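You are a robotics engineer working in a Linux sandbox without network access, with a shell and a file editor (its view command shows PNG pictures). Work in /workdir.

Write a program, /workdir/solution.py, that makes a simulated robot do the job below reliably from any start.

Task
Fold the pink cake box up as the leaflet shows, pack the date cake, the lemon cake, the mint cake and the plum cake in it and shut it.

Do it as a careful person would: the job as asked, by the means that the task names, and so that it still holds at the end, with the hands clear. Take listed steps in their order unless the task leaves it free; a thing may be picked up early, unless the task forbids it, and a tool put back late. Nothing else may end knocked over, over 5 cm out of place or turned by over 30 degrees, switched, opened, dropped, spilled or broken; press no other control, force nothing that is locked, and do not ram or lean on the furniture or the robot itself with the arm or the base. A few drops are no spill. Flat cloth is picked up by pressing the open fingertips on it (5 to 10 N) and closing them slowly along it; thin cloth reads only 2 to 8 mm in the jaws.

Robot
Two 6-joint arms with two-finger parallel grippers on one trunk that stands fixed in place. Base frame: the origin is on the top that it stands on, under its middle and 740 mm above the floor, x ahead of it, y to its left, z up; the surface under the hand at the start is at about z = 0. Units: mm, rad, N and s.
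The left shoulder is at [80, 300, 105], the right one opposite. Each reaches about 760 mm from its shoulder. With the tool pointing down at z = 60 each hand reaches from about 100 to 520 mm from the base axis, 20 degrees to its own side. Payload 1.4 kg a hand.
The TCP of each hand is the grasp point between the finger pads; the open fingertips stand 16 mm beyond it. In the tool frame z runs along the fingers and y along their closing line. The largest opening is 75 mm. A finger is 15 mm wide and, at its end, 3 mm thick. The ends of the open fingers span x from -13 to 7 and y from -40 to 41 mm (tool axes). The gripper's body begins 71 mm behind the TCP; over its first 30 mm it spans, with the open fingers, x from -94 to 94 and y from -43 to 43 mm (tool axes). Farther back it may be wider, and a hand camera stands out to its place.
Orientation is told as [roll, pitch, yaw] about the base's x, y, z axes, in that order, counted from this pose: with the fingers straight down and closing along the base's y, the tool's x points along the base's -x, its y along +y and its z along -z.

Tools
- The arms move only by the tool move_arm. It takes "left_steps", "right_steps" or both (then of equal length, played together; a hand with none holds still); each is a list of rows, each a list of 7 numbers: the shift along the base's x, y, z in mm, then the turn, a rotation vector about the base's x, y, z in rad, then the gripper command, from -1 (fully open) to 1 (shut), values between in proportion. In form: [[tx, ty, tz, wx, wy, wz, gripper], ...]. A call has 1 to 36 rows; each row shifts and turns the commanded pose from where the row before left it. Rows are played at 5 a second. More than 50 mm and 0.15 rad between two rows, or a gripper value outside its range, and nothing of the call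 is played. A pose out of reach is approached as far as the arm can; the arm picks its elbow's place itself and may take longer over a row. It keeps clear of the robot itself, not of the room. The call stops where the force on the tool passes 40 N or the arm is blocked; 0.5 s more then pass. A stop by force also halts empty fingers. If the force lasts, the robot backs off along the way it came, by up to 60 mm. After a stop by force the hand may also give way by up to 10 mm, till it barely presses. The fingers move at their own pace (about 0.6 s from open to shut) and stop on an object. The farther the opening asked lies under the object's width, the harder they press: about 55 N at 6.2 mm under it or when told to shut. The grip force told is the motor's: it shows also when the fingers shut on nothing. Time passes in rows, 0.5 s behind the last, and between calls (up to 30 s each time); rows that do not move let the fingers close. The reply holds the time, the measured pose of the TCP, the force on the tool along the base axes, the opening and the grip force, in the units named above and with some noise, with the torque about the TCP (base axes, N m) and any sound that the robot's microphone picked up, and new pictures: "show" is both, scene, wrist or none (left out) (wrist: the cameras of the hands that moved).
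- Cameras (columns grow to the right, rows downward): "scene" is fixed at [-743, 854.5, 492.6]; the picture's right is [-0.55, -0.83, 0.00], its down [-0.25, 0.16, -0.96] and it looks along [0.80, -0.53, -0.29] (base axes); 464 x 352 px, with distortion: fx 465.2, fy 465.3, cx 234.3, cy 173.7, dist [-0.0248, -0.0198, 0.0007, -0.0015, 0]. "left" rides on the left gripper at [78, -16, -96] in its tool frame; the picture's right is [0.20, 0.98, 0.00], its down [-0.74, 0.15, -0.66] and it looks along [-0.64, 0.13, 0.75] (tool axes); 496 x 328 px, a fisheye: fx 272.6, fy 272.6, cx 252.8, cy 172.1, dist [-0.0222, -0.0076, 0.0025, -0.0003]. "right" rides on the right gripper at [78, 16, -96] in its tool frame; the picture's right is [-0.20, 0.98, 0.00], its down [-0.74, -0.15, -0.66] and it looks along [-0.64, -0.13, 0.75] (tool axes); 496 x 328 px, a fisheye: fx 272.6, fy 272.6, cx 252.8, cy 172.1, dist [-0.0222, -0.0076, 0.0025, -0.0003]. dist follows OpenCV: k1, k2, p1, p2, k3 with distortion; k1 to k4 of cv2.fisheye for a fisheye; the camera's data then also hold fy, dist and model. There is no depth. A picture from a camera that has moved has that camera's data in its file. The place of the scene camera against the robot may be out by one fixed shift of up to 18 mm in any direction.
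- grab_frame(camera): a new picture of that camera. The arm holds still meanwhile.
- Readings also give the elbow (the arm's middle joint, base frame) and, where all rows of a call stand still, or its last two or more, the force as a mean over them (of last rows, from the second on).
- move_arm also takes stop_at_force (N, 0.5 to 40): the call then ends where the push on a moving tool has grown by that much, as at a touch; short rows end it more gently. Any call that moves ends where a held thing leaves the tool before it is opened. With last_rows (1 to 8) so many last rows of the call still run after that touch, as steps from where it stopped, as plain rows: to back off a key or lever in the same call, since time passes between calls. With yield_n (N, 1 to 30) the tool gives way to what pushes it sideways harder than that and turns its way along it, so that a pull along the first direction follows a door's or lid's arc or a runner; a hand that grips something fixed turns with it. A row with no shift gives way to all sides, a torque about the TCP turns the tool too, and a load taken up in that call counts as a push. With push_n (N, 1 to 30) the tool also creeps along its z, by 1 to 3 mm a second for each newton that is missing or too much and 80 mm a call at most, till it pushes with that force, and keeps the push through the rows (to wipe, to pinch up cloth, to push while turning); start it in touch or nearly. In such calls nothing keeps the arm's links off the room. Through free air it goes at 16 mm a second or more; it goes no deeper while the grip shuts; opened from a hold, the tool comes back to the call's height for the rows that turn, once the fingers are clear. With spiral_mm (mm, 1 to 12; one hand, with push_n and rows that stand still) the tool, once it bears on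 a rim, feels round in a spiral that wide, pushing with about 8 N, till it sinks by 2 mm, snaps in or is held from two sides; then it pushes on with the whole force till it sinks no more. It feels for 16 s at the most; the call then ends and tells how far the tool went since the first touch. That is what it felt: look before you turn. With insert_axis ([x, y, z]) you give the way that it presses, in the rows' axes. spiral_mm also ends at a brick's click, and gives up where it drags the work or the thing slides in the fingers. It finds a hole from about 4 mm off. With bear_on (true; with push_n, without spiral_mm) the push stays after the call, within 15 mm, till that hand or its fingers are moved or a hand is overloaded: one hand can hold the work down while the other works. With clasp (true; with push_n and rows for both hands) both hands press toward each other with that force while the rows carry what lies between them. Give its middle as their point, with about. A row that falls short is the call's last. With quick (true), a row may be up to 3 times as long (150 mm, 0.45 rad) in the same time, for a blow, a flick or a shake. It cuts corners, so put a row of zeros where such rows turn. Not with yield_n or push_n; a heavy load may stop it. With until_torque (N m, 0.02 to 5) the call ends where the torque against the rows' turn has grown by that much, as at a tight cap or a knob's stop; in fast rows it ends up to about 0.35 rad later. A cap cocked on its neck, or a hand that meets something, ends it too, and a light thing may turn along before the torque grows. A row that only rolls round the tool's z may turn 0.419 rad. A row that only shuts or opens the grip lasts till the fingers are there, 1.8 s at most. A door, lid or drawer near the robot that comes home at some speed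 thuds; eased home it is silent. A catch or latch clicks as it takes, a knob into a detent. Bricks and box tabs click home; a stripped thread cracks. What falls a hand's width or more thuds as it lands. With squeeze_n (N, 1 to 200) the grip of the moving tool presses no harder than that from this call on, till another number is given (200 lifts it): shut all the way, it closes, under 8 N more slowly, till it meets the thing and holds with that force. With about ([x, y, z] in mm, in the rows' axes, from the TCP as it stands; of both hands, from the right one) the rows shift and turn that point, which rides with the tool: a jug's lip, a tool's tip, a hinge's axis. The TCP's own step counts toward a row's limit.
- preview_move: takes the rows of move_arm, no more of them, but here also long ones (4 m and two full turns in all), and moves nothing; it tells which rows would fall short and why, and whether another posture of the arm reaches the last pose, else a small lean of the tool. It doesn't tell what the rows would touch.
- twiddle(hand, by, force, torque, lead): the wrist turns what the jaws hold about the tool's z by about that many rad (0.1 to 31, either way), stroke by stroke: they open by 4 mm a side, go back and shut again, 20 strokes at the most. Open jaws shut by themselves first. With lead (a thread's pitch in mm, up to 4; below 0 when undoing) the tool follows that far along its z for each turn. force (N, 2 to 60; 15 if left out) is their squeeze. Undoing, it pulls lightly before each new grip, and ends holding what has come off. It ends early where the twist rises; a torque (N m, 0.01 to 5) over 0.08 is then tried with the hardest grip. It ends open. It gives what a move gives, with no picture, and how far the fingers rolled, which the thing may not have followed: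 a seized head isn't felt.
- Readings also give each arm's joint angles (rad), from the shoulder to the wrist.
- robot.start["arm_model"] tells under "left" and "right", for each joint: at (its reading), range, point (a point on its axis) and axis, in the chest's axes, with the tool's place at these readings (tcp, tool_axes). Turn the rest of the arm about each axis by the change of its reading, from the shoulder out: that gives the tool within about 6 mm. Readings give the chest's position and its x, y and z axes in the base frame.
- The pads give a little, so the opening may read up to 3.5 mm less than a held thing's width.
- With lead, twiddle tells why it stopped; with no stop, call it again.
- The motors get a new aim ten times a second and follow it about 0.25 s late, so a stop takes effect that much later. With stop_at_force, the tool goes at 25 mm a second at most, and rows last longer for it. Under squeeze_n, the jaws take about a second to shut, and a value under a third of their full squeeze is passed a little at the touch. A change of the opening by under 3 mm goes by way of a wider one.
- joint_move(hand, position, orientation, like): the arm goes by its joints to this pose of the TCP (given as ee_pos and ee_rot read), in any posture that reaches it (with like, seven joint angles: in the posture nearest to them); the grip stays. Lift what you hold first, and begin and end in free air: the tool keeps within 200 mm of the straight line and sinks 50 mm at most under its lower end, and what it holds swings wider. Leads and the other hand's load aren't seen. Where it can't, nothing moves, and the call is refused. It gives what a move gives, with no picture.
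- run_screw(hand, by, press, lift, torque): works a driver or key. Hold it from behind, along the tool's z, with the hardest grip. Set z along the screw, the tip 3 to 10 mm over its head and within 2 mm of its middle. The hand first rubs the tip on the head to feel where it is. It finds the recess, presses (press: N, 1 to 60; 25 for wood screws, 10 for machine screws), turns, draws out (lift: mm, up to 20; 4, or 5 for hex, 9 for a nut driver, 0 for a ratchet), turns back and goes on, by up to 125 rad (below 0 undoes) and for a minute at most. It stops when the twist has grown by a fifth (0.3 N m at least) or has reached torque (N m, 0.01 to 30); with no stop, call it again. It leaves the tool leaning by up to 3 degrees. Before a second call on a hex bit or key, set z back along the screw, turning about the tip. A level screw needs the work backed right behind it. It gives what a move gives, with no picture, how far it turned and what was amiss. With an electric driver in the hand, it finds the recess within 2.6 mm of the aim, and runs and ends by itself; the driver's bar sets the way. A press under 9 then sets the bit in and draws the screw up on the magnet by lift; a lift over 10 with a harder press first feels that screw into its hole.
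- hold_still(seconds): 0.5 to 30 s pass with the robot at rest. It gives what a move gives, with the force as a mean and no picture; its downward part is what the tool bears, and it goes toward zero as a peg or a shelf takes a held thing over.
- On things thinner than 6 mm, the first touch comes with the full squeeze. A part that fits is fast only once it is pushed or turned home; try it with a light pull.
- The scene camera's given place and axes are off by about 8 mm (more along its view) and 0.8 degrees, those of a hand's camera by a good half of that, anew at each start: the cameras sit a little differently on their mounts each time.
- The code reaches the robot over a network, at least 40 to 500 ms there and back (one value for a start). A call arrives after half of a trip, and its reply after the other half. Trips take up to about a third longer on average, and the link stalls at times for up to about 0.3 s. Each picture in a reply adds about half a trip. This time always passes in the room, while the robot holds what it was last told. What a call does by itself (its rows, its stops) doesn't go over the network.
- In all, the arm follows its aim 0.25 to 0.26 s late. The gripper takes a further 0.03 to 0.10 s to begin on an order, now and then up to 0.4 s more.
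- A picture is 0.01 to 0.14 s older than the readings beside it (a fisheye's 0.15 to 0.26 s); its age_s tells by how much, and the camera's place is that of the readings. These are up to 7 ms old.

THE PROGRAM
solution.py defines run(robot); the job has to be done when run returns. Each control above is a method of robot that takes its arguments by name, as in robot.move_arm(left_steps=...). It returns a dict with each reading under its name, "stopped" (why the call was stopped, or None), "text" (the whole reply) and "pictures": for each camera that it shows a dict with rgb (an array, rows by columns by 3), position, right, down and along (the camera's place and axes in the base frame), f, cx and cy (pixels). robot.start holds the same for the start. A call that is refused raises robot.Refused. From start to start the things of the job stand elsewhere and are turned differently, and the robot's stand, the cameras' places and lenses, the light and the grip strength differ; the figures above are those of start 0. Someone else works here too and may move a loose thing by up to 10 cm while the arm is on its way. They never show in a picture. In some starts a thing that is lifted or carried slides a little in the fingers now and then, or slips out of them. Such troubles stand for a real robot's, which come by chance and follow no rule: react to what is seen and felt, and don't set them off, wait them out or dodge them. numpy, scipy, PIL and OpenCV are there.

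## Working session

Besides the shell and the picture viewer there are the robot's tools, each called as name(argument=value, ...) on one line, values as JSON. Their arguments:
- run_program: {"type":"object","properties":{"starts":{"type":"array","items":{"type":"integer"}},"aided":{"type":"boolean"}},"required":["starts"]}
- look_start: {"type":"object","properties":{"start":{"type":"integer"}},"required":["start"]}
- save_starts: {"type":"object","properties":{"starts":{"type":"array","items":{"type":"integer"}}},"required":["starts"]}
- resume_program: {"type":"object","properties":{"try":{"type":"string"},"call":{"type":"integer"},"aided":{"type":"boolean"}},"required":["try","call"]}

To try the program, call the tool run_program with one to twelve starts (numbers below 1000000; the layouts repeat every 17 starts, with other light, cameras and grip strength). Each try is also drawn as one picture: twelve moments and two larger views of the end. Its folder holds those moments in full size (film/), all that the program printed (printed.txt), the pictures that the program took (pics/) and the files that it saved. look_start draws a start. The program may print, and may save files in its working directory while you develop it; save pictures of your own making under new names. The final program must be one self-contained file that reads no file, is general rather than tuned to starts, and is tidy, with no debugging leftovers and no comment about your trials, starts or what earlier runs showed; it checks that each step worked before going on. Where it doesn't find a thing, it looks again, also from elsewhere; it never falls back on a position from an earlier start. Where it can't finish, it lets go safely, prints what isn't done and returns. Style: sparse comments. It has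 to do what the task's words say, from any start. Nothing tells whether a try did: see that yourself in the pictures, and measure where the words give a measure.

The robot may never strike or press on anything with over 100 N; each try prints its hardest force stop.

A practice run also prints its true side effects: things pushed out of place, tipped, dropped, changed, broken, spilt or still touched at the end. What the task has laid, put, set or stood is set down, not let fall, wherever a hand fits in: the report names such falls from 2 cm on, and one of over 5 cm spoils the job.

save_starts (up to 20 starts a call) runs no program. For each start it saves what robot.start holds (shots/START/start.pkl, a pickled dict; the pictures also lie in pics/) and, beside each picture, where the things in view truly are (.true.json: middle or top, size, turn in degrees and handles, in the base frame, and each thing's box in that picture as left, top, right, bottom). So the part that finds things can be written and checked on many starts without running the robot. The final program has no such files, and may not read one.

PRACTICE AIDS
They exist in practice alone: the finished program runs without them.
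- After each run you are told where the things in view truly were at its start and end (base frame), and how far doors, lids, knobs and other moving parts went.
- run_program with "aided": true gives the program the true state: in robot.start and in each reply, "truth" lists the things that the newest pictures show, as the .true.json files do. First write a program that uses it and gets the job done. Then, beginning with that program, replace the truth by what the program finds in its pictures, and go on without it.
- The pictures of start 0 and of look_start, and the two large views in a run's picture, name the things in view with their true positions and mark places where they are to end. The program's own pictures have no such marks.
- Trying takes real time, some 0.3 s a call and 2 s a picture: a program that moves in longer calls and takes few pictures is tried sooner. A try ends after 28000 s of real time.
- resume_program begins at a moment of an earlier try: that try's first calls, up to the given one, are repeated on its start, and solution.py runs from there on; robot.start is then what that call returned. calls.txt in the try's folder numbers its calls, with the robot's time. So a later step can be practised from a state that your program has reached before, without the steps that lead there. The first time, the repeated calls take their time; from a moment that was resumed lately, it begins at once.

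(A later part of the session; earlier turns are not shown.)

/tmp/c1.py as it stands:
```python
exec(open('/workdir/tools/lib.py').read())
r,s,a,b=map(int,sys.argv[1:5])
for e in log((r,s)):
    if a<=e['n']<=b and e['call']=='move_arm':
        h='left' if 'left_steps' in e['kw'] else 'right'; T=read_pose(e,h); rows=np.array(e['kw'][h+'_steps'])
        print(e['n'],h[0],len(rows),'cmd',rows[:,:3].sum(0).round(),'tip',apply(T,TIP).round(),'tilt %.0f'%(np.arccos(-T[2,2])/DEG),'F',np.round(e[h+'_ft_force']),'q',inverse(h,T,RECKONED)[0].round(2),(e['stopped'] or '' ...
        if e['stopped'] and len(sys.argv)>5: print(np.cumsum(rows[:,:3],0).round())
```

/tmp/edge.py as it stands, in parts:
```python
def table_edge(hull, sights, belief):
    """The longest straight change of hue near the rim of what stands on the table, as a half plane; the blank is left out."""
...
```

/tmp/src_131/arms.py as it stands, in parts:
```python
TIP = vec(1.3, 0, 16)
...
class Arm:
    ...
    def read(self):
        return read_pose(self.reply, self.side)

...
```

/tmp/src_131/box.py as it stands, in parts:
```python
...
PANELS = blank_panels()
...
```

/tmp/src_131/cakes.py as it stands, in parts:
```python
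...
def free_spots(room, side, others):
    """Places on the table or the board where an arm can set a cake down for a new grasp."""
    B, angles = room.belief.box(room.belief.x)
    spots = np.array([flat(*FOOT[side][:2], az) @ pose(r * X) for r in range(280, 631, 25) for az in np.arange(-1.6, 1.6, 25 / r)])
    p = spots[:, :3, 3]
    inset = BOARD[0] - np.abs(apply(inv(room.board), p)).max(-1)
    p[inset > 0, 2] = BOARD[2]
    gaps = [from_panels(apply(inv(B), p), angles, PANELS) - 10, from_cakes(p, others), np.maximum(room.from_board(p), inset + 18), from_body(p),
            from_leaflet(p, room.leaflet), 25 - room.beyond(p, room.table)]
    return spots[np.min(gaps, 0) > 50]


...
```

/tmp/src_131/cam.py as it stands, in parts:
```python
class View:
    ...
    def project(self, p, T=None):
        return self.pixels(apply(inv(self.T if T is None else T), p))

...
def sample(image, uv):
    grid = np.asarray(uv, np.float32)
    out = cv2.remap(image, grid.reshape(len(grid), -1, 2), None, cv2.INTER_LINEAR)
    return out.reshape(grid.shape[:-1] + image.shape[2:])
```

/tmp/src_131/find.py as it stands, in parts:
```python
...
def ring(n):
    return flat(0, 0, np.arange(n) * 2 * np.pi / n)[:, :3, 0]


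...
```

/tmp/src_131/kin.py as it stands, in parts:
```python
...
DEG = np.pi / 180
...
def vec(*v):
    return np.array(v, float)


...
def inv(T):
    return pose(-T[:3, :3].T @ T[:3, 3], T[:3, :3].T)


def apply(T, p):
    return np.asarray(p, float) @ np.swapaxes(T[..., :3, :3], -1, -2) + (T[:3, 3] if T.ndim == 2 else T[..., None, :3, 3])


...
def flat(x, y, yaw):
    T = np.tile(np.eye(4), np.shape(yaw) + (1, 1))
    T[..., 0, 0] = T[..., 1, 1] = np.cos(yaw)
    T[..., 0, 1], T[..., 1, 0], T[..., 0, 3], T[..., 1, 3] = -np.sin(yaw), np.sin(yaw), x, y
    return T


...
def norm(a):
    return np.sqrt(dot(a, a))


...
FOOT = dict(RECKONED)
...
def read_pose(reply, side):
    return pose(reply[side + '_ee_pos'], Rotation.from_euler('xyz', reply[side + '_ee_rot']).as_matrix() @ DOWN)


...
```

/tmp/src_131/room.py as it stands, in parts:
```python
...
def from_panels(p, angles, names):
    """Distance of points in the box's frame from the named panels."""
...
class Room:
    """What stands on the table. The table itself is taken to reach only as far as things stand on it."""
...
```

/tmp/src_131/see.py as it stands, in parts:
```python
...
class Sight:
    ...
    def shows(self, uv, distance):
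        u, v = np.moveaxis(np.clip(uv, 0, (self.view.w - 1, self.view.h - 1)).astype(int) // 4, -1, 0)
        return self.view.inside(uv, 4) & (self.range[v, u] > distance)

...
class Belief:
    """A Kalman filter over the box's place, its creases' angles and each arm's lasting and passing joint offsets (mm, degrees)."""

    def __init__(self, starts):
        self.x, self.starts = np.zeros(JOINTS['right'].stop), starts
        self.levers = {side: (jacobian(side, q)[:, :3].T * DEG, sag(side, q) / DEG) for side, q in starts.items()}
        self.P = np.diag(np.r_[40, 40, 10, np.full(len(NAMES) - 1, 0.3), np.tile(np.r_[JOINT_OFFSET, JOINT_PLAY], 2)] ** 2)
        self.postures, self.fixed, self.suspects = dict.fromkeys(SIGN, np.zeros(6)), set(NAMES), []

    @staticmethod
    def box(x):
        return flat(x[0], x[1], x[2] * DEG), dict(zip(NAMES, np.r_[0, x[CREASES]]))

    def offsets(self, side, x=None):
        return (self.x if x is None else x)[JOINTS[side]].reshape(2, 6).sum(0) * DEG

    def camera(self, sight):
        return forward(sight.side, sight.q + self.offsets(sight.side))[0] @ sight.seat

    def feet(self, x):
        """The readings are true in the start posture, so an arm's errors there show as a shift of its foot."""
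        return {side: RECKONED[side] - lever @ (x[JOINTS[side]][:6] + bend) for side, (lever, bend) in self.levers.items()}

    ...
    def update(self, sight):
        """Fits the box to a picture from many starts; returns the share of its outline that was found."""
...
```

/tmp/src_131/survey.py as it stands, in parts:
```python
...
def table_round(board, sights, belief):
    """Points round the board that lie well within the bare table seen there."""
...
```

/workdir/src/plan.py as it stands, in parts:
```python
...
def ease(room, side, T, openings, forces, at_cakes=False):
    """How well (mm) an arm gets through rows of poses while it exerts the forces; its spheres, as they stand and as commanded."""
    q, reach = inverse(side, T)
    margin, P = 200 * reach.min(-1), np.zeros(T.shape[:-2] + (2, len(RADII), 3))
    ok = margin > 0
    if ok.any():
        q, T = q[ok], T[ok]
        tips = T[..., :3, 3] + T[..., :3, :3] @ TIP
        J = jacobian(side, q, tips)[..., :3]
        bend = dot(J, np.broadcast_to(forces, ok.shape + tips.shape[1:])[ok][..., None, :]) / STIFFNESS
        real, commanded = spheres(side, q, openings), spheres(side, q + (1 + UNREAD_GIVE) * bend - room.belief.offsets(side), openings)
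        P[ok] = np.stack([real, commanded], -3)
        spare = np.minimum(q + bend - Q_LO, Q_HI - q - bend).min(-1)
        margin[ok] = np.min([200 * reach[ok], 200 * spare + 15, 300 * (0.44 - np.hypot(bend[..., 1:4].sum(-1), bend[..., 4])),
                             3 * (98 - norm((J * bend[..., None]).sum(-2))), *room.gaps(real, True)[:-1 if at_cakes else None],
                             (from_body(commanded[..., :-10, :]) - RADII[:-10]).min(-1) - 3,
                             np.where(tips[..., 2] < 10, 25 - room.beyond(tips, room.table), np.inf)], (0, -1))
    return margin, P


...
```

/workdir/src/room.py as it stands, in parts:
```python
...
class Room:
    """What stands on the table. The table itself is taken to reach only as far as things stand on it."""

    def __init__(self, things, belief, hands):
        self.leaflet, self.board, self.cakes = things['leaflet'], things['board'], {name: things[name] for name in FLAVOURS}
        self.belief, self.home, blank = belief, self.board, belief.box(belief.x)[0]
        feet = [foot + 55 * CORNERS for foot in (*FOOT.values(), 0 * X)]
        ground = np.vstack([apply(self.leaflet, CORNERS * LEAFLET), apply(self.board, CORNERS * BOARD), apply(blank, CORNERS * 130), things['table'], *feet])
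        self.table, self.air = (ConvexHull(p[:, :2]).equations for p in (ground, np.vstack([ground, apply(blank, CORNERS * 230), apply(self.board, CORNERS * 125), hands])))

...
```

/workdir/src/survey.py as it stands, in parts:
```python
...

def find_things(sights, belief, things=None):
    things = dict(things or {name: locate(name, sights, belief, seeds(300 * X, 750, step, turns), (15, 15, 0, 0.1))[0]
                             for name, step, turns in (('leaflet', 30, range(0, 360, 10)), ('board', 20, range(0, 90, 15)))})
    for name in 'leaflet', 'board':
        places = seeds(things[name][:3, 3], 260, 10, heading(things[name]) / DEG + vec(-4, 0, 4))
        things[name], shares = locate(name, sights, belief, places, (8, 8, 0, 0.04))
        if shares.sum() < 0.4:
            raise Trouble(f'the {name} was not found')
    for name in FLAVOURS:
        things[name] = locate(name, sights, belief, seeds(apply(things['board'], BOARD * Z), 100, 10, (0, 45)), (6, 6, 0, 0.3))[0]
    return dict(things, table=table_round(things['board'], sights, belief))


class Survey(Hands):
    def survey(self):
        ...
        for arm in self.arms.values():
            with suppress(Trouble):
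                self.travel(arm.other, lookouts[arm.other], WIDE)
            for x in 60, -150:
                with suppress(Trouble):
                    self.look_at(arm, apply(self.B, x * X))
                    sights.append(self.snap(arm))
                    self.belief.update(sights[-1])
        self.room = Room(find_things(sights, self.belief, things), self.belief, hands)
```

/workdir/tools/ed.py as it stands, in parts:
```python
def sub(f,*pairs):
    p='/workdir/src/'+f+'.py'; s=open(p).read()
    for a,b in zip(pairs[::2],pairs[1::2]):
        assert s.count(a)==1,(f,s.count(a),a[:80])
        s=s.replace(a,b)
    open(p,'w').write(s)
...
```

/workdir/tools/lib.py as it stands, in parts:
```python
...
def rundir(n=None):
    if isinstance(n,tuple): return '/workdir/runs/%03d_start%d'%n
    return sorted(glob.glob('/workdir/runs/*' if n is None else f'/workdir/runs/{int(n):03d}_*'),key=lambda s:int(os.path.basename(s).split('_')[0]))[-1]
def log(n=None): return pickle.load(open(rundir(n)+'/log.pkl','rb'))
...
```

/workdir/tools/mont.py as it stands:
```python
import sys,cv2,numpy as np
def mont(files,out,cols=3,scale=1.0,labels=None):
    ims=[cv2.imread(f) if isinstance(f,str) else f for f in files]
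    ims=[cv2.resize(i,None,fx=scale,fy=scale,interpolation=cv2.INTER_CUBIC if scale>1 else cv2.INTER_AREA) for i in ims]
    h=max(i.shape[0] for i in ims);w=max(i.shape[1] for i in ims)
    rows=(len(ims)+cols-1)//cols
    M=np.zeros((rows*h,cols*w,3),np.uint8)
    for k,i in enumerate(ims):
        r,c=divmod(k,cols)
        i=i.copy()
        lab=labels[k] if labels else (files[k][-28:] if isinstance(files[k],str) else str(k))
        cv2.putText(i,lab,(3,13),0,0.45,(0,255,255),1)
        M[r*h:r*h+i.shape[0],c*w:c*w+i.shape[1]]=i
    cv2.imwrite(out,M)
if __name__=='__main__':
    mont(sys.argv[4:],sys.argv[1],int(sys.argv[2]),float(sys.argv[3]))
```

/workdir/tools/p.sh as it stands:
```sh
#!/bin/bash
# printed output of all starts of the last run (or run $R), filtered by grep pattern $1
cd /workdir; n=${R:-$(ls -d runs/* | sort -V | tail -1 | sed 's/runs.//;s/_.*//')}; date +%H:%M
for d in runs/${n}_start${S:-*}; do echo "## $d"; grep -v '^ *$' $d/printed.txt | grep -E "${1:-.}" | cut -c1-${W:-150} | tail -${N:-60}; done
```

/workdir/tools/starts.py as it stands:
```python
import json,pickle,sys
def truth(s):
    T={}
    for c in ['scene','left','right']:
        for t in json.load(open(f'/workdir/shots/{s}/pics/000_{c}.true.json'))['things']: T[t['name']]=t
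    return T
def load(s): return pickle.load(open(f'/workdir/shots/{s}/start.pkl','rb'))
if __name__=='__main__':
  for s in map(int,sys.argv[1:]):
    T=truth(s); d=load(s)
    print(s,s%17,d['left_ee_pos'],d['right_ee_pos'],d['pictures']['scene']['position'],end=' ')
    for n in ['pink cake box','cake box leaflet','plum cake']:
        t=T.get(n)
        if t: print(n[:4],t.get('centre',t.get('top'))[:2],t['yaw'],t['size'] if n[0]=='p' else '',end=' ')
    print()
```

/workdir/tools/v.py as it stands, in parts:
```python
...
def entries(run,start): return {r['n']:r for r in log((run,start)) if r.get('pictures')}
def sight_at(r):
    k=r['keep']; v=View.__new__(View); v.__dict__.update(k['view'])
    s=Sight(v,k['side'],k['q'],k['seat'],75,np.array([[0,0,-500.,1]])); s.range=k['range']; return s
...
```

View /workdir/view/a.png

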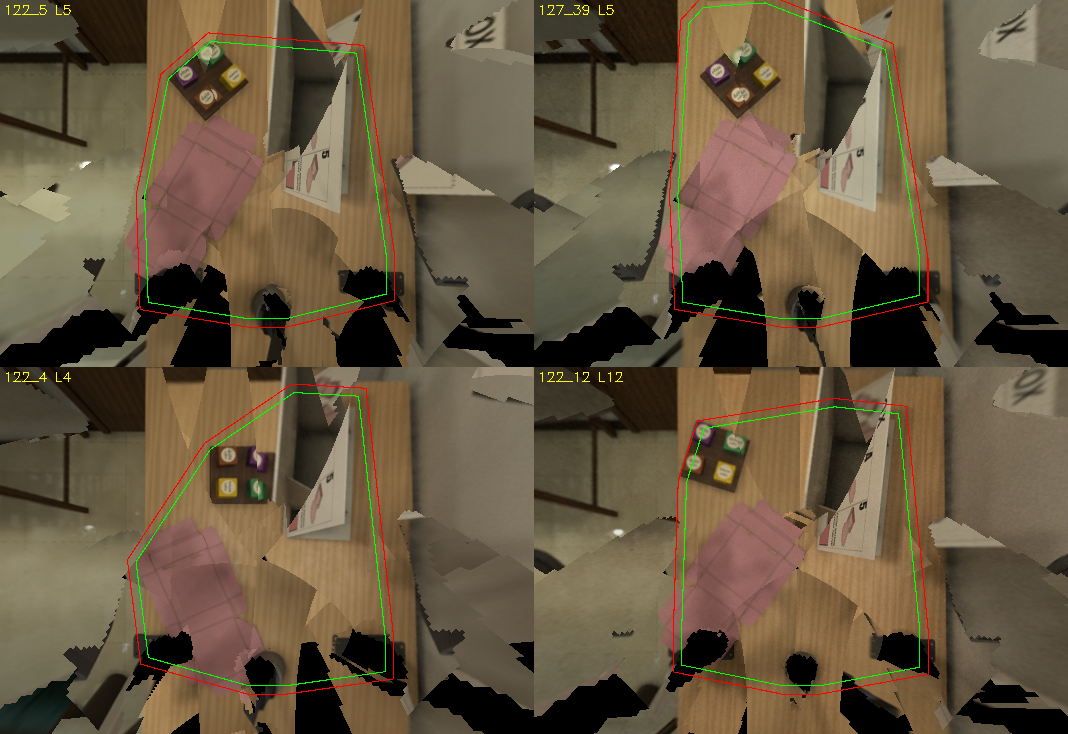

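```bash
cd /workdir; grep -n "ring" src/kin.py src/box.py src/find.py src/see.py | head -5; cat > /tmp/ed1.py <<'E'
exec(open('/workdir/tools/ed.py').read())
sub('room','''        self.table, self.air = (ConvexHull''','''        self.ground = ground[:, :2]
        self.table, self.air = (ConvexHull''',
'''
    @staticmethod
    def beyond(''','''        self.firm = self.table - (0, 0, 25)

    @staticmethod
    def beyond(''',
'''    """What stands on the table. The table itself is taken to reach only as far as things stand on it."""''',
'''    """What stands on the table. Half planes bound the table, the air free for the arms and the firm ground for a fingertip."""''')
sub('plan','25 - room.beyond(tips, room.table)','-room.beyond(tips, room.firm)')
sub('cakes','25 - room.beyond(p, room.table)','-room.beyond(p, room.firm)')
sub('survey','''def find_things(''','''def table_edge(room, sights, belief):
    """The strongest straight change of hue that passes by all that stands on the table, as a half plane."""
    B, angles = belief.box(belief.x)
    p = B[:3, 3] + np.moveaxis(np.mgrid[-450:451:4, -450:451:4, :1], 0, -1)[:, :, 0]
    slopes, total = 0, 1e-9
    for sight in sights:
        C = belief.camera(sight)
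        uv, far = sight.view.project(p, C), norm(p - C[:3, 3])
        weight = sight.shows(uv, far) * C[2, 3] ** 2 / far ** 3
        slopes, total = slopes + weight * np.array(np.gradient(sample(np.log(sight.rgb + 6), uv) @ (1, -1, 0))), total + weight
    used = (np.abs(room.beyond(p, room.table)) < 60) & (from_panels(apply(inv(B), p), angles, PANELS) > 8)
    normals, p, slopes = ring(720)[:, :2], p[used, :2], (slopes / total)[:, used]
    nearest = (normals @ room.ground.T).max(1) - 45
    votes = np.array([np.histogram(p @ n - d, 50, (0, 100), weights=n @ slopes)[0] for n, d in zip(normals, nearest)])
    k, step = np.unravel_index(np.abs(cv2.GaussianBlur(votes, (9, 1), 2)).argmax(), votes.shape)
    return vec(*normals[k], -nearest[k] - 2 * step - 1)


def find_things(''',
'''        self.room = Room(find_things(sights, self.belief, things), self.belief, hands)''',
'''        self.room = Room(find_things(sights, self.belief, things), self.belief, hands)
        self.room.firm = np.vstack([self.room.firm, 2 * table_edge(self.room, sights, self.belief) + (0, 0, 4)])''')
E
python3 /tmp/ed1.py; cat > /tmp/e10.py <<'E'
import sys,time; args=sys.argv[1:]; sys.argv=sys.argv[:1]
exec(open('/workdir/tools/v.py').read())
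L=sorted([(int(d.split('start')[1])%17,int(d[14:17]),int(d.split('start')[1])) for a in args for d in glob.glob('/workdir/runs/%s_start*'%a) if os.path.exists(d+'/log.pkl')])
out=[]; rooms={}
for l,run,st in L:
    E=entries(run,st); m=pickle.load(open(rundir((run,st))+'/marks.pkl','rb')); k=sorted(m)[0]; mm=pickle.loads(m[k]); r=mm['own']['room']
    b=Belief(); b.__dict__.update(mm['belief']); FOOT.update(b.feet(b.x)); S=[]
    for n,e in E.items():
        if n<=k and 'keep' in e:
            s=sight_at(e); s.seat=mm['arms'][s.side]['seat']; S.append(s)
    room=Room(dict(r['cakes'],leaflet=r['leaflet'],board=r['board'],table=table_round(r['board'],S,b)),b,np.zeros((1,3)))
    e=table_edge(room,S,b); B=b.box(b.x)[0]; rooms[run,st]=e
    out.append('L%d %.1f/%.0f/%.0f'%(l,np.arctan2(e[1],e[0])/DEG,-e[2],-(e[:2]@B[:2,3]+e[2])))
print(' | '.join(out)); pickle.dump(rooms,open('/tmp/edges.pkl','wb'))
E
python3 /tmp/e10.py 131 127 124 122; cat tools/mk.py; sed -n 45,58p src/cakes.py
```

```text
src/find.py:23:def ring(n):
src/find.py:28:    return np.array([(half * n + along * np.cross(Z, n), n) for n in ring(4) for along in alongs])
src/find.py:33:    marks = [((x, y, 0) + n * (30, 20, 0), n) for x in range(-160, 161, 80) for y in (66, 197) for n in ring(6) if (x, y) != (160, 66)]
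src/find.py:39:    marks, core = [(21 * n + CAKE * Z, -n) for n in ring(16)], CAKE - radius
src/find.py:40:    for n, a in product(ring(4), (0, 30, 60)):
L0 90.0/375/225 | L0 90.0/371/221 | L0 90.5/370/221 | L1 90.0/370/178 | L1 90.0/369/178 | L2 91.0/362/155 | L2 91.5/359/156 | L2 91.5/360/156 | L3 41.0/348/147 | L3 41.0/348/147 | L4 88.5/374/144 | L4 90.0/370/151 | L4 90.0/367/148 | L5 88.5/374/174 | L5 87.5/385/177 | L6 89.5/368/186 | L6 89.5/367/187 | L7 91.0/361/197 | L7 91.5/359/197 | L8 90.5/369/164 | L8 90.0/370/162 | L9 91.0/363/228 | L9 91.0/363/227 | L10 90.0/367/156 | L10 90.5/370/160 | L10 90.5/368/159 | L11 89.5/370/145 | L11 90.0/368/144 | L12 87.5/384/201 | L12 88.5/376/199 | L12 88.5/375/198 | L13 44.0/323/207 | L13 43.5/325/208 | L13 43.5/325/206 | L14 89.5/373/238 | L14 89.5/374/237 | L15 90.0/364/157 | L15 90.0/366/159 | L15 90.0/366/159 | L15 90.0/367/161 | L16 90.5/362/218 | L16 89.5/371/220 | L16 90.5/369/223 | L16 90.0/371/222 | L16 90.0/372/223
exec(open('/workdir/tools/kept.py').read())
def mark(run,start,n=None,left=None):
    M={k:pickle.loads(v) for k,v in pickle.load(open(rundir((run,start))+'/marks.pkl','rb')).items()}
    m=M[n] if n is not None else [v for v in M.values() if v['left']==left][0]
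    b=Belief(); b.__dict__.update(m['belief']); FOOT.update(b.feet(b.x))
    room=Room.__new__(Room); room.__dict__.update(m['own']['room'],belief=b)
    return m,room,*b.box(b.x)
def widened(rs,room):
    S=[s for s in kept(rs) if s.n<33]
    pts=table_round(room.home,S,room.belief)
    from scipy.spatial import HalfspaceIntersection as HI
    room.table,room.air=(ConvexHull(np.vstack([HI(e,vec(200,-50)).intersections,pts[:,:2]])).equations for e in (room.table,room.air))
    return pts

def free_spots(room, side, others):
    """Places on the table or the board where an arm can set a cake down for a new grasp."""
    B, angles = room.belief.box(room.belief.x)
    spots = np.array([flat(*FOOT[side][:2], az) @ pose(r * X) for r in range(280, 631, 25) for az in np.arange(-1.6, 1.6, 25 / r)])
    p = spots[:, :3, 3]
    inset = BOARD[0] - np.abs(apply(inv(room.board), p)).max(-1)
    p[inset > 0, 2] = BOARD[2]
    gaps = [from_panels(apply(inv(B), p), angles, PANELS) - 10, from_cakes(p, others), np.maximum(room.from_board(p), inset + 18), from_body(p),
            from_leaflet(p, room.leaflet), -room.beyond(p, room.firm)]
    return spots[np.min(gaps, 0) > 50]


def plan_carry(room, side, C, places, others, worth):
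```

```bash
cd /workdir; R=131 S=179 N=900 W=170 tools/p.sh | grep -A75 "DONE fold_back" | grep -v " see " | head -70
```

```text
DONE fold_back back #356 t984 cpu118 {'bear+': 94, 'bear-': 94, 'wing-': 89, 'lid': 10, 'wing+': 94, 'tuck': 81}
   #359 cake lemon (657,148,-12) z10  true [659. 147.   9.] 83.0 
   #359 cake mint (569,158,87) z9  true [569. 159.   9.] 87.0 
  slide (384,124,34) -> (358,119,36)
  plan logged 2s (351,123,35) left 0 15 
  carry mint left (29,32,-0) tilt 30
   #365 cake date (644,60,-2) z12  true [647.  58.   9.] 87.0 
   #365 cake lemon (656,148,-11) z11  true [659. 147.   9.] 83.0 
   #365 cake mint (573,159,85) z7  true [569. 159.   9.] 87.0 
   #365 cake plum (560,69,-16) z8  true [558.  69.   9.] 75.0 
   #368 stopped in row 7 (left hand): the held thing left the tool
   #371 cake lemon (653,146,-11) z11  true [659. 147.   9.] 83.0 
   #373 cake date (644,56,-4) z13  true [647.  58.   9.] 87.0 
   #373 cake lemon (654,144,-10) z14  true [659. 147.   9.] 83.0 
   #373 cake mint (375,158,41) z2 in(40,14,5) true [379. 160.   3.] 40.0 
   #373 cake plum (558,67,-16) z9  true [558.  69.   9.] 75.0 
 again pack 1 #373 t1027 cpu122 
DONE pack 1 #373 t1027 cpu122 {'bear+': 94, 'back': 47, 'bear-': 94, 'wing-': 89, 'lid': 10, 'wing+': 94, 'tuck': 81}
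  carry plum left (-35,32,-0) tilt 30
   #375 cake date (643,58,-4) z14  true [647.  58.   9.] 87.0 
   #375 cake lemon (658,147,-9) z13  true [659. 147.   9.] 83.0 
   #375 cake plum (561,69,-16) z10  true [558.  69.   9.] 75.0 
   #381 cake plum (311,128,35) z3 in(-35,32,0) true [307. 129.  75.] 36.0 
   #383 cake date (629,62,-4) z14  true [647.  58.   9.] 87.0 
   #383 cake mint (383,161,41) z-6 in(38,19,6) true [379. 160.   3.] 40.0 
   #383 cake plum (309,128,36) z11 in(-36,32,1) true [312. 127.   3.] 36.0 
 again pack 2 #383 t1052 cpu124 
DONE pack 2 #383 t1052 cpu124 {'bear+': 86, 'back': 47, 'bear-': 94, 'wing-': 89, 'lid': 10, 'wing+': 94, 'tuck': 81}
  carry date left (-35,-32,-0) tilt 52
   #385 cake date (641,59,-5) z11  true [647.  58.   9.] 87.0 
   #385 cake lemon (655,148,-9) z10  true [659. 147.   9.] 83.0 
   #391 cake date (349,75,35) z3 in(-35,-32,-0) true [352.  69.  71.] 36.0 1
   #393 cake date (343,85,36) z13 in(-31,-20,0) true [345.  84.   3.] 37.0 
   #393 cake lemon (643,147,-8) z16  true [659. 147.   9.] 83.0 
   #393 cake mint (380,164,40) z-0 in(41,22,4) true [379. 160.   3.] 40.0 
   #393 cake plum (311,129,38) z6 in(-33,36,2) true [312. 129.   3.] 39.0 
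 again pack 3 #393 t1083 cpu126 
  carry mint left (29,32,0) tilt 0
   #395 cake date (341,78,32) z-5 in(-32,-21,-3) true [345.  84.   3.] 37.0 
   #395 cake mint (377,158,39) z-3 in(40,21,4) true [379. 160.   3.] 40.0 
   #395 cake plum (313,132,42) z5 in(-33,36,7) true [312. 129.   3.] 39.0 
   #401 cake mint (365,163,35) z3 in(29,32,-0) true [365. 162.  73.] 36.0 
   #403 cake date (345,87,31) z4 in(-32,-21,-4) true [345.  84.   3.] 37.0 
   #403 cake mint (363,163,35) z7 in(27,32,0) true [363. 161.   3.] 35.0 
   #403 cake plum (312,131,40) z4 in(-33,35,5) true [312. 129.   3.] 39.0 
 again pack 3 #403 t1107 cpu127 
DONE pack 3 #403 t1107 cpu127 {'bear+': 86, 'back': 47, 'bear-': 94, 'wing-': 89, 'lid': 10, 'wing+': 94, 'tuck': 81}
  carry lemon left (29,-32,0) tilt 52
   #405 cake lemon (656,149,-9) z9  true [659. 147.   9.] 83.0 
   #411 cake lemon (402,111,35) z3 in(29,-32,0) true [405. 106.  70.] 37.0 1
   #413 cake date (344,82,36) z9 in(-39,-23,2) true [343.  81.   3.] 39.0 
   #413 cake lemon (404,109,36) z11 in(28,-35,1) true [406. 109.   3.] 37.0 
   #413 cake mint (364,163,35) z1 in(26,32,0) true [366. 162.   3.] 34.0 
   #413 cake plum (313,131,39) z5 in(-35,36,5) true [314. 131.   3.] 38.0 
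 again pack 4 #413 t1132 cpu128 
DONE pack 4 #413 t1132 cpu128 {'bear+': 86, 'back': 47, 'bear-': 94, 'wing-': 89, 'lid': 10, 'wing+': 94, 'tuck': 81}
DONE restore board #413 t1132 cpu128 {'bear+': 86, 'back': 47, 'bear-': 94, 'wing-': 89, 'lid': 10, 'wing+': 94, 'tuck': 81}
  plan logged 0s (362,122,34) right 0 (40, 38) 90 24 (33, 0, -45)
```

```bash
cd /workdir; python3 /tmp/c1.py 131 179 364 372 1; python3 - <<'E'
exec(open('/workdir/tools/lib.py').read())
for e in log((131,179)):
    if 366<=e['n']<=369: print(e['n'],e['time'],e['left_opening'],e['left_grip_force'],[l for l in e['text'].split('\n') if not l.startswith(('left_','right_','chest','time'))][:4])
E
grep -h "left the tool" runs/1[23]*/printed.txt | wc -l; for f in runs/1[23]*/printed.txt; do awk -v f=$f '/  carry /{c=1} /DONE restore/{c=0} c&&/left the tool/{print f,$0}' $f; done; grep -h "  carry " runs/1[23]*/printed.txt | wc -l; cat src/cakes.py | sed -n 1,100p
```

```text
364 l 7 cmd [262. -33. -22.] tip [577. 156.  81.] tilt 28 F [-6.  1. -2.] q [0.3  0.82 0.81 1.05 1.7  0.19] 
366 l 14 cmd [ -3.  10. -77.] tip [579. 163.   6.] tilt 28 F [-0.  0.  1.] q [0.29 0.81 1.13 0.73 1.69 0.16] 
367 l 6 cmd [-0. -6. 72.] tip [576. 159.  70.] tilt 27 F [-4.  2. -2.] q [0.29 0.81 0.87 1.   1.69 0.16] 
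368 l 7 cmd [-213.    9.    1.] tip [364. 163.  73.] tilt 27 F [ 0. -0.  0.] q [ 0.34  0.01  1.98  0.77  1.29 -0.57] stopped in row 7 (left hand): the held t
[[ -25.   -2.    9.]
 [ -52.   -2.   15.]
 [ -82.   -1.   19.]
 [-113.    0.   19.]
 [-145.    3.   17.]
 [-179.    6.   11.]
 [-213.    9.    1.]]
369 l 6 cmd [ 1. -0. 17.] tip [365. 164.  83.] tilt 27 F [-1.  0. -2.] q [ 0.34  0.    1.94  0.8   1.29 -0.57] 
370 l 16 cmd [188.  42. -23.] tip [551. 205.  68.] tilt 29 F [-4. -0. -1.] q [0.   0.54 1.45 0.73 1.28 1.34] 
372 l 3 cmd [-12. -51.  27.] tip [540. 156.  98.] tilt 31 F [-6. -0. -2.] q [0.04 0.82 0.88 1.24 1.07 1.07] 
366 1013.4 51.5 18.2 ["left joints allow a turn about the tool's z of: [2.269, -1.92]", 'stops so far: 1, the hardest at 40 N']
367 1015.4 51.5 18.4 ["left joints allow a turn about the tool's z of: [2.269, -1.92]", 'stops so far: 1, the hardest at 40 N']
368 1018.4 28.8 0.0 ["left joints allow a turn about the tool's z of: [1.396, -2.793]", 'stops so far: 1, the hardest at 40 N', 'stopped in row 7 (left hand): the held thing left the tool; the commanded pose is now the measured one']
369 1020.7 74.8 0.0 ["left joints allow a turn about the tool's z of: [1.396, -2.793]", 'stops so far: 1, the hardest at 40 N']
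24
runs/120_start8/printed.txt    #454 stopped in row 6 (left hand): the held thing left the tool
runs/122_start13/printed.txt    #366 stopped in row 6 (right hand): the held thing left the tool
runs/122_start14/printed.txt    #404 stopped in row 6 (left hand): the held thing left the tool
runs/122_start14/printed.txt    #422 stopped in row 9 (left hand): the held thing left the tool
runs/122_start14/printed.txt    #431 stopped in row 6 (left hand): the held thing left the tool
runs/124_start23/printed.txt    #484 stopped in row 4 (left hand): the held thing left the tool
runs/127_start39/printed.txt    #426 stopped in row 6 (left hand): the held thing left the tool
runs/127_start41/printed.txt    #364 stopped in row 6 (left hand): the held thing left the tool
runs/131_start179/printed.txt    #368 stopped in row 7 (left hand): the held thing left the tool
323


SLOTS = np.array([pose((sx * (32 + dx) - 3, sy * (32 + dy), CARD)) for sx, sy, dx, dy in product((1, -1), (1, -1), (0, 6), (0, 6))])
# tilt of the hand; place of the fingertips ahead of the cake's middle and above its bottom
GRIPS = np.array([(0, 0, 7), (12, 2, 8), (22, 3, 9), (30, 4, 9.5), (36, 5, 10), (41, 3, 11), (46, 1, 12), (50, 0, 13), (50, -7, 13), (52, -11, 14)])
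GRASPS = np.array([[flat(0, 0, k * np.pi / 2) @ pose((x, 0, z), rot(-tilt * DEG * Y) @ DOWN) @ pose(-TIP) for k in range(4)] for tilt, x, z in GRIPS])
GRIP_COSTS = GRIPS[:, 0] / 10 - np.minimum(GRIPS[:, 1], 0) / 2
SKEWS = vec(0, 8, -8, 15, -15)


def lifted(side, T):
    """Tool poses above grasps; far out they lie nearer to the arm's foot."""
    out, T = (T[..., :3, 3] - FOOT[side]) * (1, 1, 0), T.copy()
    T[..., :3, 3] += 66 * Z - out * np.interp(norm(out), (570, 630), (0, 0.038))[..., None]
    return T


def nearer_side(p):
    return min(SIGN, key=lambda side: norm(p - FOOT[side]))


def turned_like(C, model):
    """The one of a square thing's four like poses that is turned most like the model."""
    return C @ flat(0, 0, np.round((heading(model) - heading(C)) / (np.pi / 2)) * np.pi / 2)


def under_flaps(C):
    """How far a packed cake reaches to where the lid's wings and flap come down."""
    x, y, _ = apply(C, 22 * CORNERS).T
    return max(x.max() - 64, np.abs(y).max() - 65)


def best_grasps(room, side, places, others):
    """For each place of a cake and each tilt: how easy the best grasp is, and the tool's pose in it."""
    B, angles = room.belief.box(room.belief.x)
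    T = places[:, None, None] @ GRASPS
    margin, P = ease(room, side, np.stack([T, lifted(side, T)], -3), 56, 0 * Z, True)
    ok = margin > 0
    P = P[ok][..., 0, :, :]
    gaps = np.min([from_panels(apply(inv(B), P), angles, raised_panels(angles)), from_cakes(P, others), room.from_board(P)], 0) - RADII
    gaps[..., :FINGERS] += 14
    margin[ok] = np.minimum(np.minimum(margin[ok], gaps.min((-1, -2))), ENOUGH)
    return margin.max(-1), np.take_along_axis(T, margin.argmax(-1)[..., None, None, None], 2)[:, :, 0]


def free_spots(room, side, others):
    """Places on the table or the board where an arm can set a cake down for a new grasp."""
    B, angles = room.belief.box(room.belief.x)
    spots = np.array([flat(*FOOT[side][:2], az) @ pose(r * X) for r in range(280, 631, 25) for az in np.arange(-1.6, 1.6, 25 / r)])
    p = spots[:, :3, 3]
    inset = BOARD[0] - np.abs(apply(inv(room.board), p)).max(-1)
    p[inset > 0, 2] = BOARD[2]
    gaps = [from_panels(apply(inv(B), p), angles, PANELS) - 10, from_cakes(p, others), np.maximum(room.from_board(p), inset + 18), from_body(p),
            from_leaflet(p, room.leaflet), -room.beyond(p, room.firm)]
    return spots[np.min(gaps, 0) > 50]


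def plan_carry(room, side, C, places, others, worth):
    """Score, arm, place and the two tool poses with which a cake is best carried to one of the places."""
    if not len(places):
        return -np.inf,
    (here, picks), (there, drops) = (best_grasps(room, side, spots, others) for spots in (C[None], places))
    margin = np.minimum(here, there)
    scores = np.where(margin > 2, np.minimum(margin, 18) - GRIP_COSTS + worth[:, None], -np.inf)
    k, tilt = np.unravel_index(scores.argmax(), scores.shape)
    return scores[k, tilt], side, places[k], picks[0, tilt], drops[k, tilt]


def plan_packing(room, C, others):
    """How a cake gets into the box, or else to a place from where it can; None if it cannot be picked up."""
    slots = room.belief.box(room.belief.x)[0] @ SLOTS
    gap = from_cakes(slots[:, :3, 3], others) - CAKE[0]
    slots, worth = slots[gap > 2], (2 * np.minimum(gap, 9) - np.abs(SLOTS[:, :2, 3] + (3, 0)).sum(-1) + 66)[gap > 2]
    plans = [plan_carry(room, side, C, slots, others, worth) for side in SIGN]
    if max(plan[0] for plan in plans) < 4 and len(slots):
        ends = {side: best_grasps(room, side, slots, others)[0].max(0) for side in SIGN}
        for side in SIGN:
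            spots = free_spots(room, side, [C, *others])
            onward = np.max([np.minimum(best_grasps(room, taker, spots, others)[0], ends[taker]).max(-1) for taker in SIGN], 0)
            worth = np.minimum(onward, 20) - 30 - norm(spots[:, :3, 3] - C[:3, 3]) / 100
            skewed = C @ flat(0, 0, SKEWS * DEG)
            margins = best_grasps(room, side, skewed, others)[0]
            k = np.argmax(np.where(margins > 2, np.minimum(margins, 18) - GRIP_COSTS, -99).max(-1) - np.abs(SKEWS) / 3)
            plans.append(plan_carry(room, side, skewed[k], spots[onward > 6], others, worth[onward > 6]))
    score, *plan = max(plans, key=lambda plan: plan[0])
    return plan if score > -np.inf else None


def pack_task(room, angles):
    """The box has to lie where an arm reaches all its corners, and not in the way to the cakes."""
    side = nearer_side(room.board[:3, 3])
    ways = []
    for tilt, grasps in zip(GRIPS[:3, 0], GRASPS):
        for grasp in grasps:
            way = Way(grasp[:3, :3], 60)
            for slot, lift in product(SLOTS[::4], (0, 66 * Z)):
                way.to(apply(slot @ grasp, TIP) + lift)
            ways.append(way.offered(tilt))
    task = Task(clear_ways(ways, angles, set(PANELS) - set(carried('lid'))), [angles])
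    task.sides = side,
```

```bash
cd /workdir; cat > /tmp/e11.py <<'E'
exec(open('/workdir/tools/lib.py').read())
for r,s,n in [(120,8,454),(122,13,366),(122,14,404),(122,14,422),(122,14,431),(124,23,484),(127,39,426),(127,41,364),(131,179,368)]:
    try: L=log((r,s))
    except Exception: print(r,s,'no log'); continue
    E={e['n']:e for e in L}; e=E[n]; h='left' if 'left_steps' in e['kw'] else 'right'
    def things(lo,hi):
        d={}
        for k in range(lo,hi):
            for t in E.get(k,{}).get('truth',[]) if E.get(k,{}).get('pictures') else []: d[t['name']]=t
        return d
    a=things(n-12,n); b=things(n+1,n+9); t=a['pink cake box']; B=flat(*t['centre'][:2],(t['yaw']-90)*DEG)
    loc=lambda p: apply(inv(B),vec(*p)).round()
    moved=[(k,loc(a[k]['centre']),loc(b[k]['centre']),b[k].get('tilt')) for k in b if k.endswith(' cake') and k in a and norm(vec(*a[k]['centre'])-b[k]['centre'])>15]
    T=read_pose(e,h); p=E[n-1]
    print(r,s,n,'rows',len(e['kw'][h+'_steps']),e['stopped'][11:17],'dt %.1f'%(e['time']-p['time']),'prev rows',len(p['kw'].get(h+'_steps',[])),'g',p[h+'_grip_force'],'from',loc(apply(read_pose(p,h),TIP)),'to',loc(apply(T,TIP)),'tilt %.0f'%(np.arccos(-T[2,2])/DEG),'o',e[h+'_opening'],moved, 'box moved', norm(vec(*b.get('pink cake box',t)['centre'])-t['centre']).round())
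E
python3 /tmp/e11.py; tail -c 1500 runs/131_start179/calls.txt | head -3; grep -n "36[5-9]\b" runs/131_start179/calls.txt | head -8 | cut -c1-200
```

```text
120 8 454 rows 6 row 6  dt 2.1 prev rows 14 g 16.0 from [ 272. -103.   17.] to [ 270. -106.   83.] tilt 30 o 31.2 [] box moved 0.0
122 13 366 rows 6 row 6  dt 2.0 prev rows 14 g 18.5 from [336. 204.  18.] to [334. 205.  79.] tilt 42 o 29.1 [] box moved 0.0
122 14 404 rows 6 row 6  dt 2.4 prev rows 14 g 16.7 from [ 254. -174.   30.] to [ 241. -153.   89.] tilt 54 o 33.5 [('plum cake', array([ 259., -182.,   20.]), array([ 247., -162.,   20.]), 0)] box moved 0.0
122 14 422 rows 9 row 9  dt 2.7 prev rows 6 g 16.6 from [ 316. -115.   84.] to [ -8. -55. 101.] tilt 54 o 31.4 [('date cake', array([ 339., -139.,   20.]), array([129., -76.,  11.]), 0)] box moved 0.0
122 14 431 rows 6 row 6  dt 2.5 prev rows 17 g 16.5 from [134. -73.   5.] to [134. -73.  72.] tilt 23 o 32.5 [] box moved 0.0
124 23 484 rows 4 row 4  dt 2.4 prev rows 6 g 16.0 from [  -7. -410.   83.] to [ -85. -281.   78.] tilt 43 o 32.6 [('plum cake', array([ -10., -422.,   20.]), array([ -74., -305.,   11.]), 0)] box moved 0.0
127 39 426 rows 6 row 6  dt 2.7 prev rows 14 g 16.5 from [ 203. -151.   12.] to [ 204. -147.   75.] tilt 34 o 31.3 [('plum cake', array([ 293., -142.,   20.]), array([ 266., -168.,   20.]), 0)] box moved 0.0
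127 41 364 rows 6 row 6  dt 2.2 prev rows 14 g 17.7 from [175.  -5.  19.] to [176.  -3.  82.] tilt 30 o 34.0 [] box moved 0.0
131 179 368 rows 7 row 7  dt 3.0 prev rows 6 g 18.4 from [201. -91.  70.] to [30. 33. 73.] tilt 27 o 28.8 [('mint cake', array([195., -88.,  20.]), array([40., 22., 14.]), 0)] box moved 0.0
m
375 1032.5 s grab_frame
376 1037.6 s move_arm
138:138 365.3 s grab_frame
365:365 1008.2 s grab_frame
366:366 1013.4 s move_arm
367:367 1015.4 s move_arm
368:368 1018.4 s move_arm
369:369 1020.7 s move_arm
```

```bash
cd /workdir; for s in 174 176 170; do echo == $s; R=131 S=$s N=900 W=200 tools/p.sh | grep -B2 "meet the robot" | grep -v "^--\|TROUBLE\| see " | head -12; done; for s in 172 176 185; do echo == $s; R=131 S=$s N=900 W=170 tools/p.sh | grep -B4 "TROUBLE.*lock_front" | grep -v "^--\|TROUBLE"; done
```

```text
== 174
  plan pry 7s (266,172,16) right z[-0.3  0.  -1. ] x[ 1.   0.  -0.3] 12 9 hold [-0. 24.]
   #84 left hand out of reach, approached as far as the arm can: row 12 (row 12: the arm would meet the robot's body; short by 19.0 mm and 0.07 rad)
   #99 left hand out of reach, approached as far as the arm can: row 2 (row 2: the arm would meet the robot's body; short by 6.0 mm and 0.035 rad)
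DONE fold_flap wing+ #291 t800 cpu84 {'bear+': 95, 'bear-': 94, 'wing+': 94}
  plan pry 0s (339,34,8) right z[ 0.4  0.1 -0.9] x[ 0.9 -0.1  0.4] 14 11 hold [-230.    8.]
   #295 left hand out of reach, approached as far as the arm can: row 10 (row 10: the arm would meet the robot's body; short by 33.0 mm and 0.122 rad)
   #297 left hand out of reach, approached as far as the arm can: row 1 (row 1: the arm would meet the robot's body; short by 27.0 mm and 0.087 rad)
  plan pry 5s (341,36,8) right z[ 0.4  0.1 -0.9] x[ 0.9 -0.1  0.4] 14 12 hold [-230.    8.]
   #303 left hand out of reach, approached as far as the arm can: row 10 (row 10: the arm would meet the robot's body; short by 11.0 mm and 0.035 rad)
   #305 left hand out of reach, approached as far as the arm can: row 1 (row 1: the arm would meet the robot's body; short by 32.0 mm and 0.122 rad)
  plan pry 5s (340,34,7) right z[ 0.4  0.1 -0.9] x[ 0.9 -0.1  0.4] 14 12 hold [-230.    8.]
   #311 left hand out of reach, approached as far as the arm can: row 8 (row 8: the arm would meet the robot's body; short by 4.0 mm and 0.017 rad)
== 176
  plan sweep 3s (303,44,7) left z[ 0.  -0.5 -0.9] x[ 1. -0.  0.] 4 hold [-180.  -28.]
   #256 left hand out of reach, approached as far as the arm can: row 1 (row 1: the arm would meet the robot's body; short by 4.0 mm and 0.0 rad)
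  plan pry 12s (298,27,8) right z[ 0.4  0.1 -0.9] x[ 0.9 -0.1  0.4] 14 7 hold [-230.   28.]
   #288 left hand out of reach, approached as far as the arm can: row 2 (row 2: the arm would meet the robot's body; short by 10.0 mm and 0.0 rad)
  plan pry 19s (294,30,9) right z[ 0.4  0.1 -0.9] x[ 0.9 -0.1  0.4] 14 3 hold [-230.   28.]
   #299 left hand out of reach, approached as far as the arm can: row 2 (row 2: the arm would meet the robot's body; short by 10.0 mm and 0.0 rad)
  plan pry 11s (295,33,8) right z[ 0.4  0.1 -0.9] x[ 0.9 -0.1  0.4] 14 1 hold [-230.   27.]
   #306 left hand out of reach, approached as far as the arm can: row 2 (row 2: the arm would meet the robot's body; short by 10.0 mm and 0.0 rad)
== 170
  plan pry 9s (388,8,-15) left z[-0.3  0.1 -1. ] x[ 1.   0.  -0.3] 14 5 hold [-192.    0.]
   #362 left hand out of reach, approached as far as the arm can: row 8 (row 8: the arm would meet the robot's body; short by 4.0 mm and 0.0 rad)
  plan pry 4s (384,5,-15) left z[-0.3  0.2 -0.9] x[ 1.   0.1 -0.3] 14 1 hold [-192.   -0.]
   #372 left hand out of reach, approached as far as the arm can: row 9 (row 9: the arm would meet the robot's body; short by 3.0 mm and 0.0 rad)
  plan pry 8s (408,7,-15) left z[-0.3  0.  -1. ] x[ 1.   0.  -0.3] 14 5 hold [-212.   -0.]
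   #388 left hand out of reach, approached as far as the arm can: row 9 (row 9: the arm would meet the robot's body; short by 4.0 mm and 0.0 rad)
== 172
   #229 ins (271,102,39) front 90 top 79 inner 100 fear+ 90 fear- 90 miss [11.  8.  0.] F [-4. -2. -7.] o30
   #230 heard: click, click
   #231 ins (271,102,39) front 90 top 79 inner 101 fear+ 90 fear- 90 miss [ 2.  3. -3.] F [ 1. -3. -1.] o8
   #232 stopped in row 8 (left hand): the force on the tool passed its limit at 40 N (the readings are from after the stop)
   #315 ins (272,103,39) front 90 top 92 inner 88 fear+ 90 fear- 90 miss [1. 3. 0.] F [ 0. -3.  0.] o9
   #317 ins (272,103,39) front 90 top 93 inner 87 fear+ 90 fear- 90 miss [10.  2.  1.] F [-3. -0. -8.] o30
   #319 ins (272,103,39) front 90 top 92 inner 89 fear+ 90 fear- 90 miss [ 0.  4. -1.] F [ 1. -1.  0.] o9
   #320 stopped in row 9 (left hand): the force on the tool passed its limit at 40 N (the readings are from after the stop)
== 176
   #184 ins (227,88,18) front 90 top 69 inner 111 fear+ 90 fear- 90 miss [ 1.  9. -9.] F [ 0. -2.  5.] o9
   #186 ins (227,88,18) front 90 top 70 inner 109 fear+ 90 fear- 90 miss [7. 8. 0.] F [ -2.  -3. -10.] o30
   #188 ins (227,88,18) front 90 top 72 inner 108 fear+ 90 fear- 90 miss [ 2.  5. -6.] F [ 0. -2.  0.] o8
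   #189 heard: click, click stopped in row 8 (left hand): the force on the tool passed its limit at 40 N (the readings are from after the stop)
== 185
   #185 ins (264,116,12) front 90 top 72 inner 109 fear+ 90 fear- 90 miss [-2. 10. -6.] F [ 2. -3.  2.] o8
   #187 ins (264,116,12) front 90 top 78 inner 101 fear+ 90 fear- 90 miss [10.  9.  1.] F [ -2.  -4. -10.] o30
   #189 ins (264,116,12) front 90 top 79 inner 102 fear+ 90 fear- 90 miss [-0.  1. -3.] F [1. 1. 0.] o8
   #190 heard: click, click stopped in row 8 (left hand): the force on the tool passed its limit at 40 N (the readings are from after the stop)
   #265 ins (266,115,12) front 90 top 91 inner 90 fear+ 90 fear- 90 miss [-0.  2. -2.] F [0. 0. 0.] o9
   #267 ins (266,115,12) front 89 top 90 inner 89 fear+ 90 fear- 90 miss [9. 0. 1.] F [-1. -1. -6.] o30
   #269 ins (266,115,12) front 90 top 91 inner 90 fear+ 90 fear- 90 miss [ 0.  4. -1.] F [ 2. -0. -0.] o9
   #270 stopped in row 10 (left hand): the force on the tool passed its limit at 40 N (the readings are from after the stop)
```

```bash
cd /workdir; python3 /tmp/c1.py 131 172 228 233 1 | head -22;  python3 /tmp/c1.py 131 185 268 270 1 | head -16; R=131 S=172 N=900 W=130 tools/p.sh | sed -n '/#232 stop/,/DONE fold_front/p' | grep -v " ins " | head -70
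```

```text
228 l 10 cmd [-12.   0. -22.] tip [333. 162.   4.] tilt 14 F [2. 4. 7.] q [ 0.46  0.15  2.08  0.69  1.48 -0.34] 
230 l 6 cmd [12. -1. 22.] tip [331. 154.  14.] tilt 15 F [-2.  2.  1.] q [ 0.47  0.13  2.06  0.71  1.45 -0.32] 
232 l 13 cmd [ -9.   5. -22.] tip [331. 154.   5.] tilt 15 F [ 0. -0.  4.] q [ 0.46  0.15  2.08  0.68  1.44 -0.33] stopped in row 8 (left hand): the force 
[[  1.  -1.   5.]
 [  1.  -1.   5.]
 [-11.   6. -15.]
 [-24.  12. -30.]
 [-34.  17. -40.]
 [-45.  23. -51.]
 [-57.  29. -60.]
 [-57.  29. -60.]
 [-46.  23. -53.]
 [-35.  18. -45.]
 [-25.  13. -37.]
 [-15.   8. -28.]
 [ -9.   5. -22.]]
233 l 8 cmd [ -1.   1. 110.] tip [326. 160. 104.] tilt 14 F [-0.  0. -1.] q [ 0.46  0.06  1.77  1.1   1.44 -0.34] 
268 l 6 cmd [11. -2. 23.] tip [346. 135.  15.] tilt 15 F [-2. -0.  0.] q [ 0.51  0.23  1.94  0.8   1.38 -0.8 ] 
270 l 19 cmd [-10.   2. -23.] tip [345. 134.   4.] tilt 15 F [-0.  2.  5.] q [ 0.52  0.25  1.96  0.77  1.38 -0.81] stopped in row 10 (left hand): the force
[[ -2.  -3.   0.]
 [ -2.  -3.   0.]
 [-11.   3. -16.]
 [-24.  10. -31.]
 [-35.  17. -43.]
 [-46.  24. -54.]
 [-57.  30. -64.]
 [-69.  37. -73.]
 [-81.  45. -82.]
 [-93.  52. -89.]
 [-93.  52. -89.]
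 [-81.  45. -83.]
 [-70.  38. -76.]
 [-58.  31. -68.]
   #232 stopped in row 8 (left hand): the force on the tool passed its limit at 40 N (the readings are from after the stop)
  TROUBLE #232 the left arm was stopped in row 8 (left hand): the force on the tool passed its limit at 4 ['fold_front', 'roll_fro
   #237 see l 0.51 h6.4 (271,103,39) d(-4,-2,0.6) front 90(-40~25) top 81(-26~20) inner 98(-78~20) fear+ 90(-23~2) fear- 90(-21~2)
   #239 see l 0.61 h6.2 (271,103,39) d(-4,-2,0.6) front 90(-40~25) top 81(-26~20) inner 98(-78~20) side+ 89(-10~3) fear+ 90(-23~2)
   #241 see l 0.67 h0.8 (271,103,39) d(-3,-3,-0.0) front 90(-7~3) top 81(-25~39) inner 98(-78~27) fear+ 90(-19~2)
  plan roll_front 0s (271,99,39) left 0 -15 24 hold [-216.  -16.]
   #245 see l 0.58 h1.4 (271,103,39) d(-3,-3,-0.0) front 90(-7~3) top 81(-25~39) inner 98(-78~27) fear+ 90(-19~2) fear- 90(-20~3)
   #247 see l 0.50 h2.9 (271,103,39) d(-3,-3,-0.0) front 90(-7~3) top 81(-25~39) inner 98(-78~27) fear+ 90(-19~2)
   #249 see l 0.57 h6.2 (271,103,39) d(-3,-3,-0.0) front 90(-7~4) top 81(-25~39) inner 98(-78~27) fear+ 90(-19~4) fear- 90(-20~4)
   #251 see l 0.81 h0.2 (271,103,39) d(-3,-1,-0.1) top 81(+53~9) fear+ 90(-19~7)
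   #271 see l 0.81 h1.8 (271,103,39) d(-2,-2,-0.1) front 89(-1~2) inner 89(+5~7)
   #273 see l 0.83 h1.0 (271,103,39) d(-3,-2,-0.1) front 89(-2~1) top 90(-9~4) inner 89(+10~4)
 again fold_front front #273 t853 cpu103 
  plan fold_front 0s (270,100,39) left 0 -15 24 hold [-216.  -16.]
   #277 see l 0.78 h0.3 (271,103,39) d(-1,-3,-0.1) top 90(-9~4) inner 89(+10~4)
   #278 see l 0.79 h1.7 (271,103,39) d(-2,-5,-0.2) front 89(-3~1) inner 89(+5~7)
   #280 see l 0.63 h1.5 (271,103,39) d(-1,-3,-0.2) front 89(-5~1) inner 89(+6~6)
   #282 see l 0.80 h1.5 (271,103,39) d(-2,-3,-0.1) front 89(-6~1) inner 89(+6~6)
   #296 see l 0.84 h1.8 (272,103,39) d(-3,-3,-0.2) front 89(-2~2) top 94(-9~7) inner 85(+10~7)
   #298 see l 0.87 h1.0 (272,103,39) d(-2,-1,-0.1) front 89(-1~1) top 94(-10~4) inner 85(+11~4)
 again fold_front front #298 t909 cpu109 
  plan fold_front 0s (271,100,39) left 0 -15 24 hold [-216.  -16.]
   #302 see l 0.79 h0.4 (272,103,39) d(-3,-2,-0.3) top 94(-10~4) inner 85(+11~4)
   #303 see l 0.70 h1.7 (272,103,39) d(-4,-4,-0.3) front 89(-3~2) inner 85(+9~7)
   #305 see l 0.74 h1.7 (272,103,39) d(-2,-2,-0.2) front 89(-4~1) inner 85(+9~7) fear- 90(+7~4)
   #307 see l 0.61 h1.7 (272,103,39) d(-2,-2,-0.2) front 89(-4~1) inner 85(+9~7)
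   #309 see l 0.83 h2.0 (272,103,39) d(-2,-1,-0.0) front 89(+0~1) inner 85(+12~8) fear- 90(+7~7)
   #311 see l 0.84 h1.8 (272,103,39) d(-2,-1,-0.1) front 89(+0~1) inner 85(+11~7)
   #320 stopped in row 9 (left hand): the force on the tool passed its limit at 40 N (the readings are from after the stop)
  TROUBLE #320 the left arm was stopped in row 9 (left hand): the force on the tool passed its limit at 4 ['fold_front', 'lock_fro
   #325 see l 0.70 h1.5 (272,103,39) d(-4,4,0.0) front 89(-13~6) inner 88(+7~7)
   #327 see l 0.60 h1.5 (272,103,39) d(-4,4,0.0) front 89(-13~6) inner 88(+7~7)
   #329 see l 0.78 h0.2 (272,103,39) d(-7,0,-0.3) front 89(-4~0) inner 88(+8~7)
DONE fold_front front #329 t971 cpu120 {'bear+': 95, 'bear-': 95}
```

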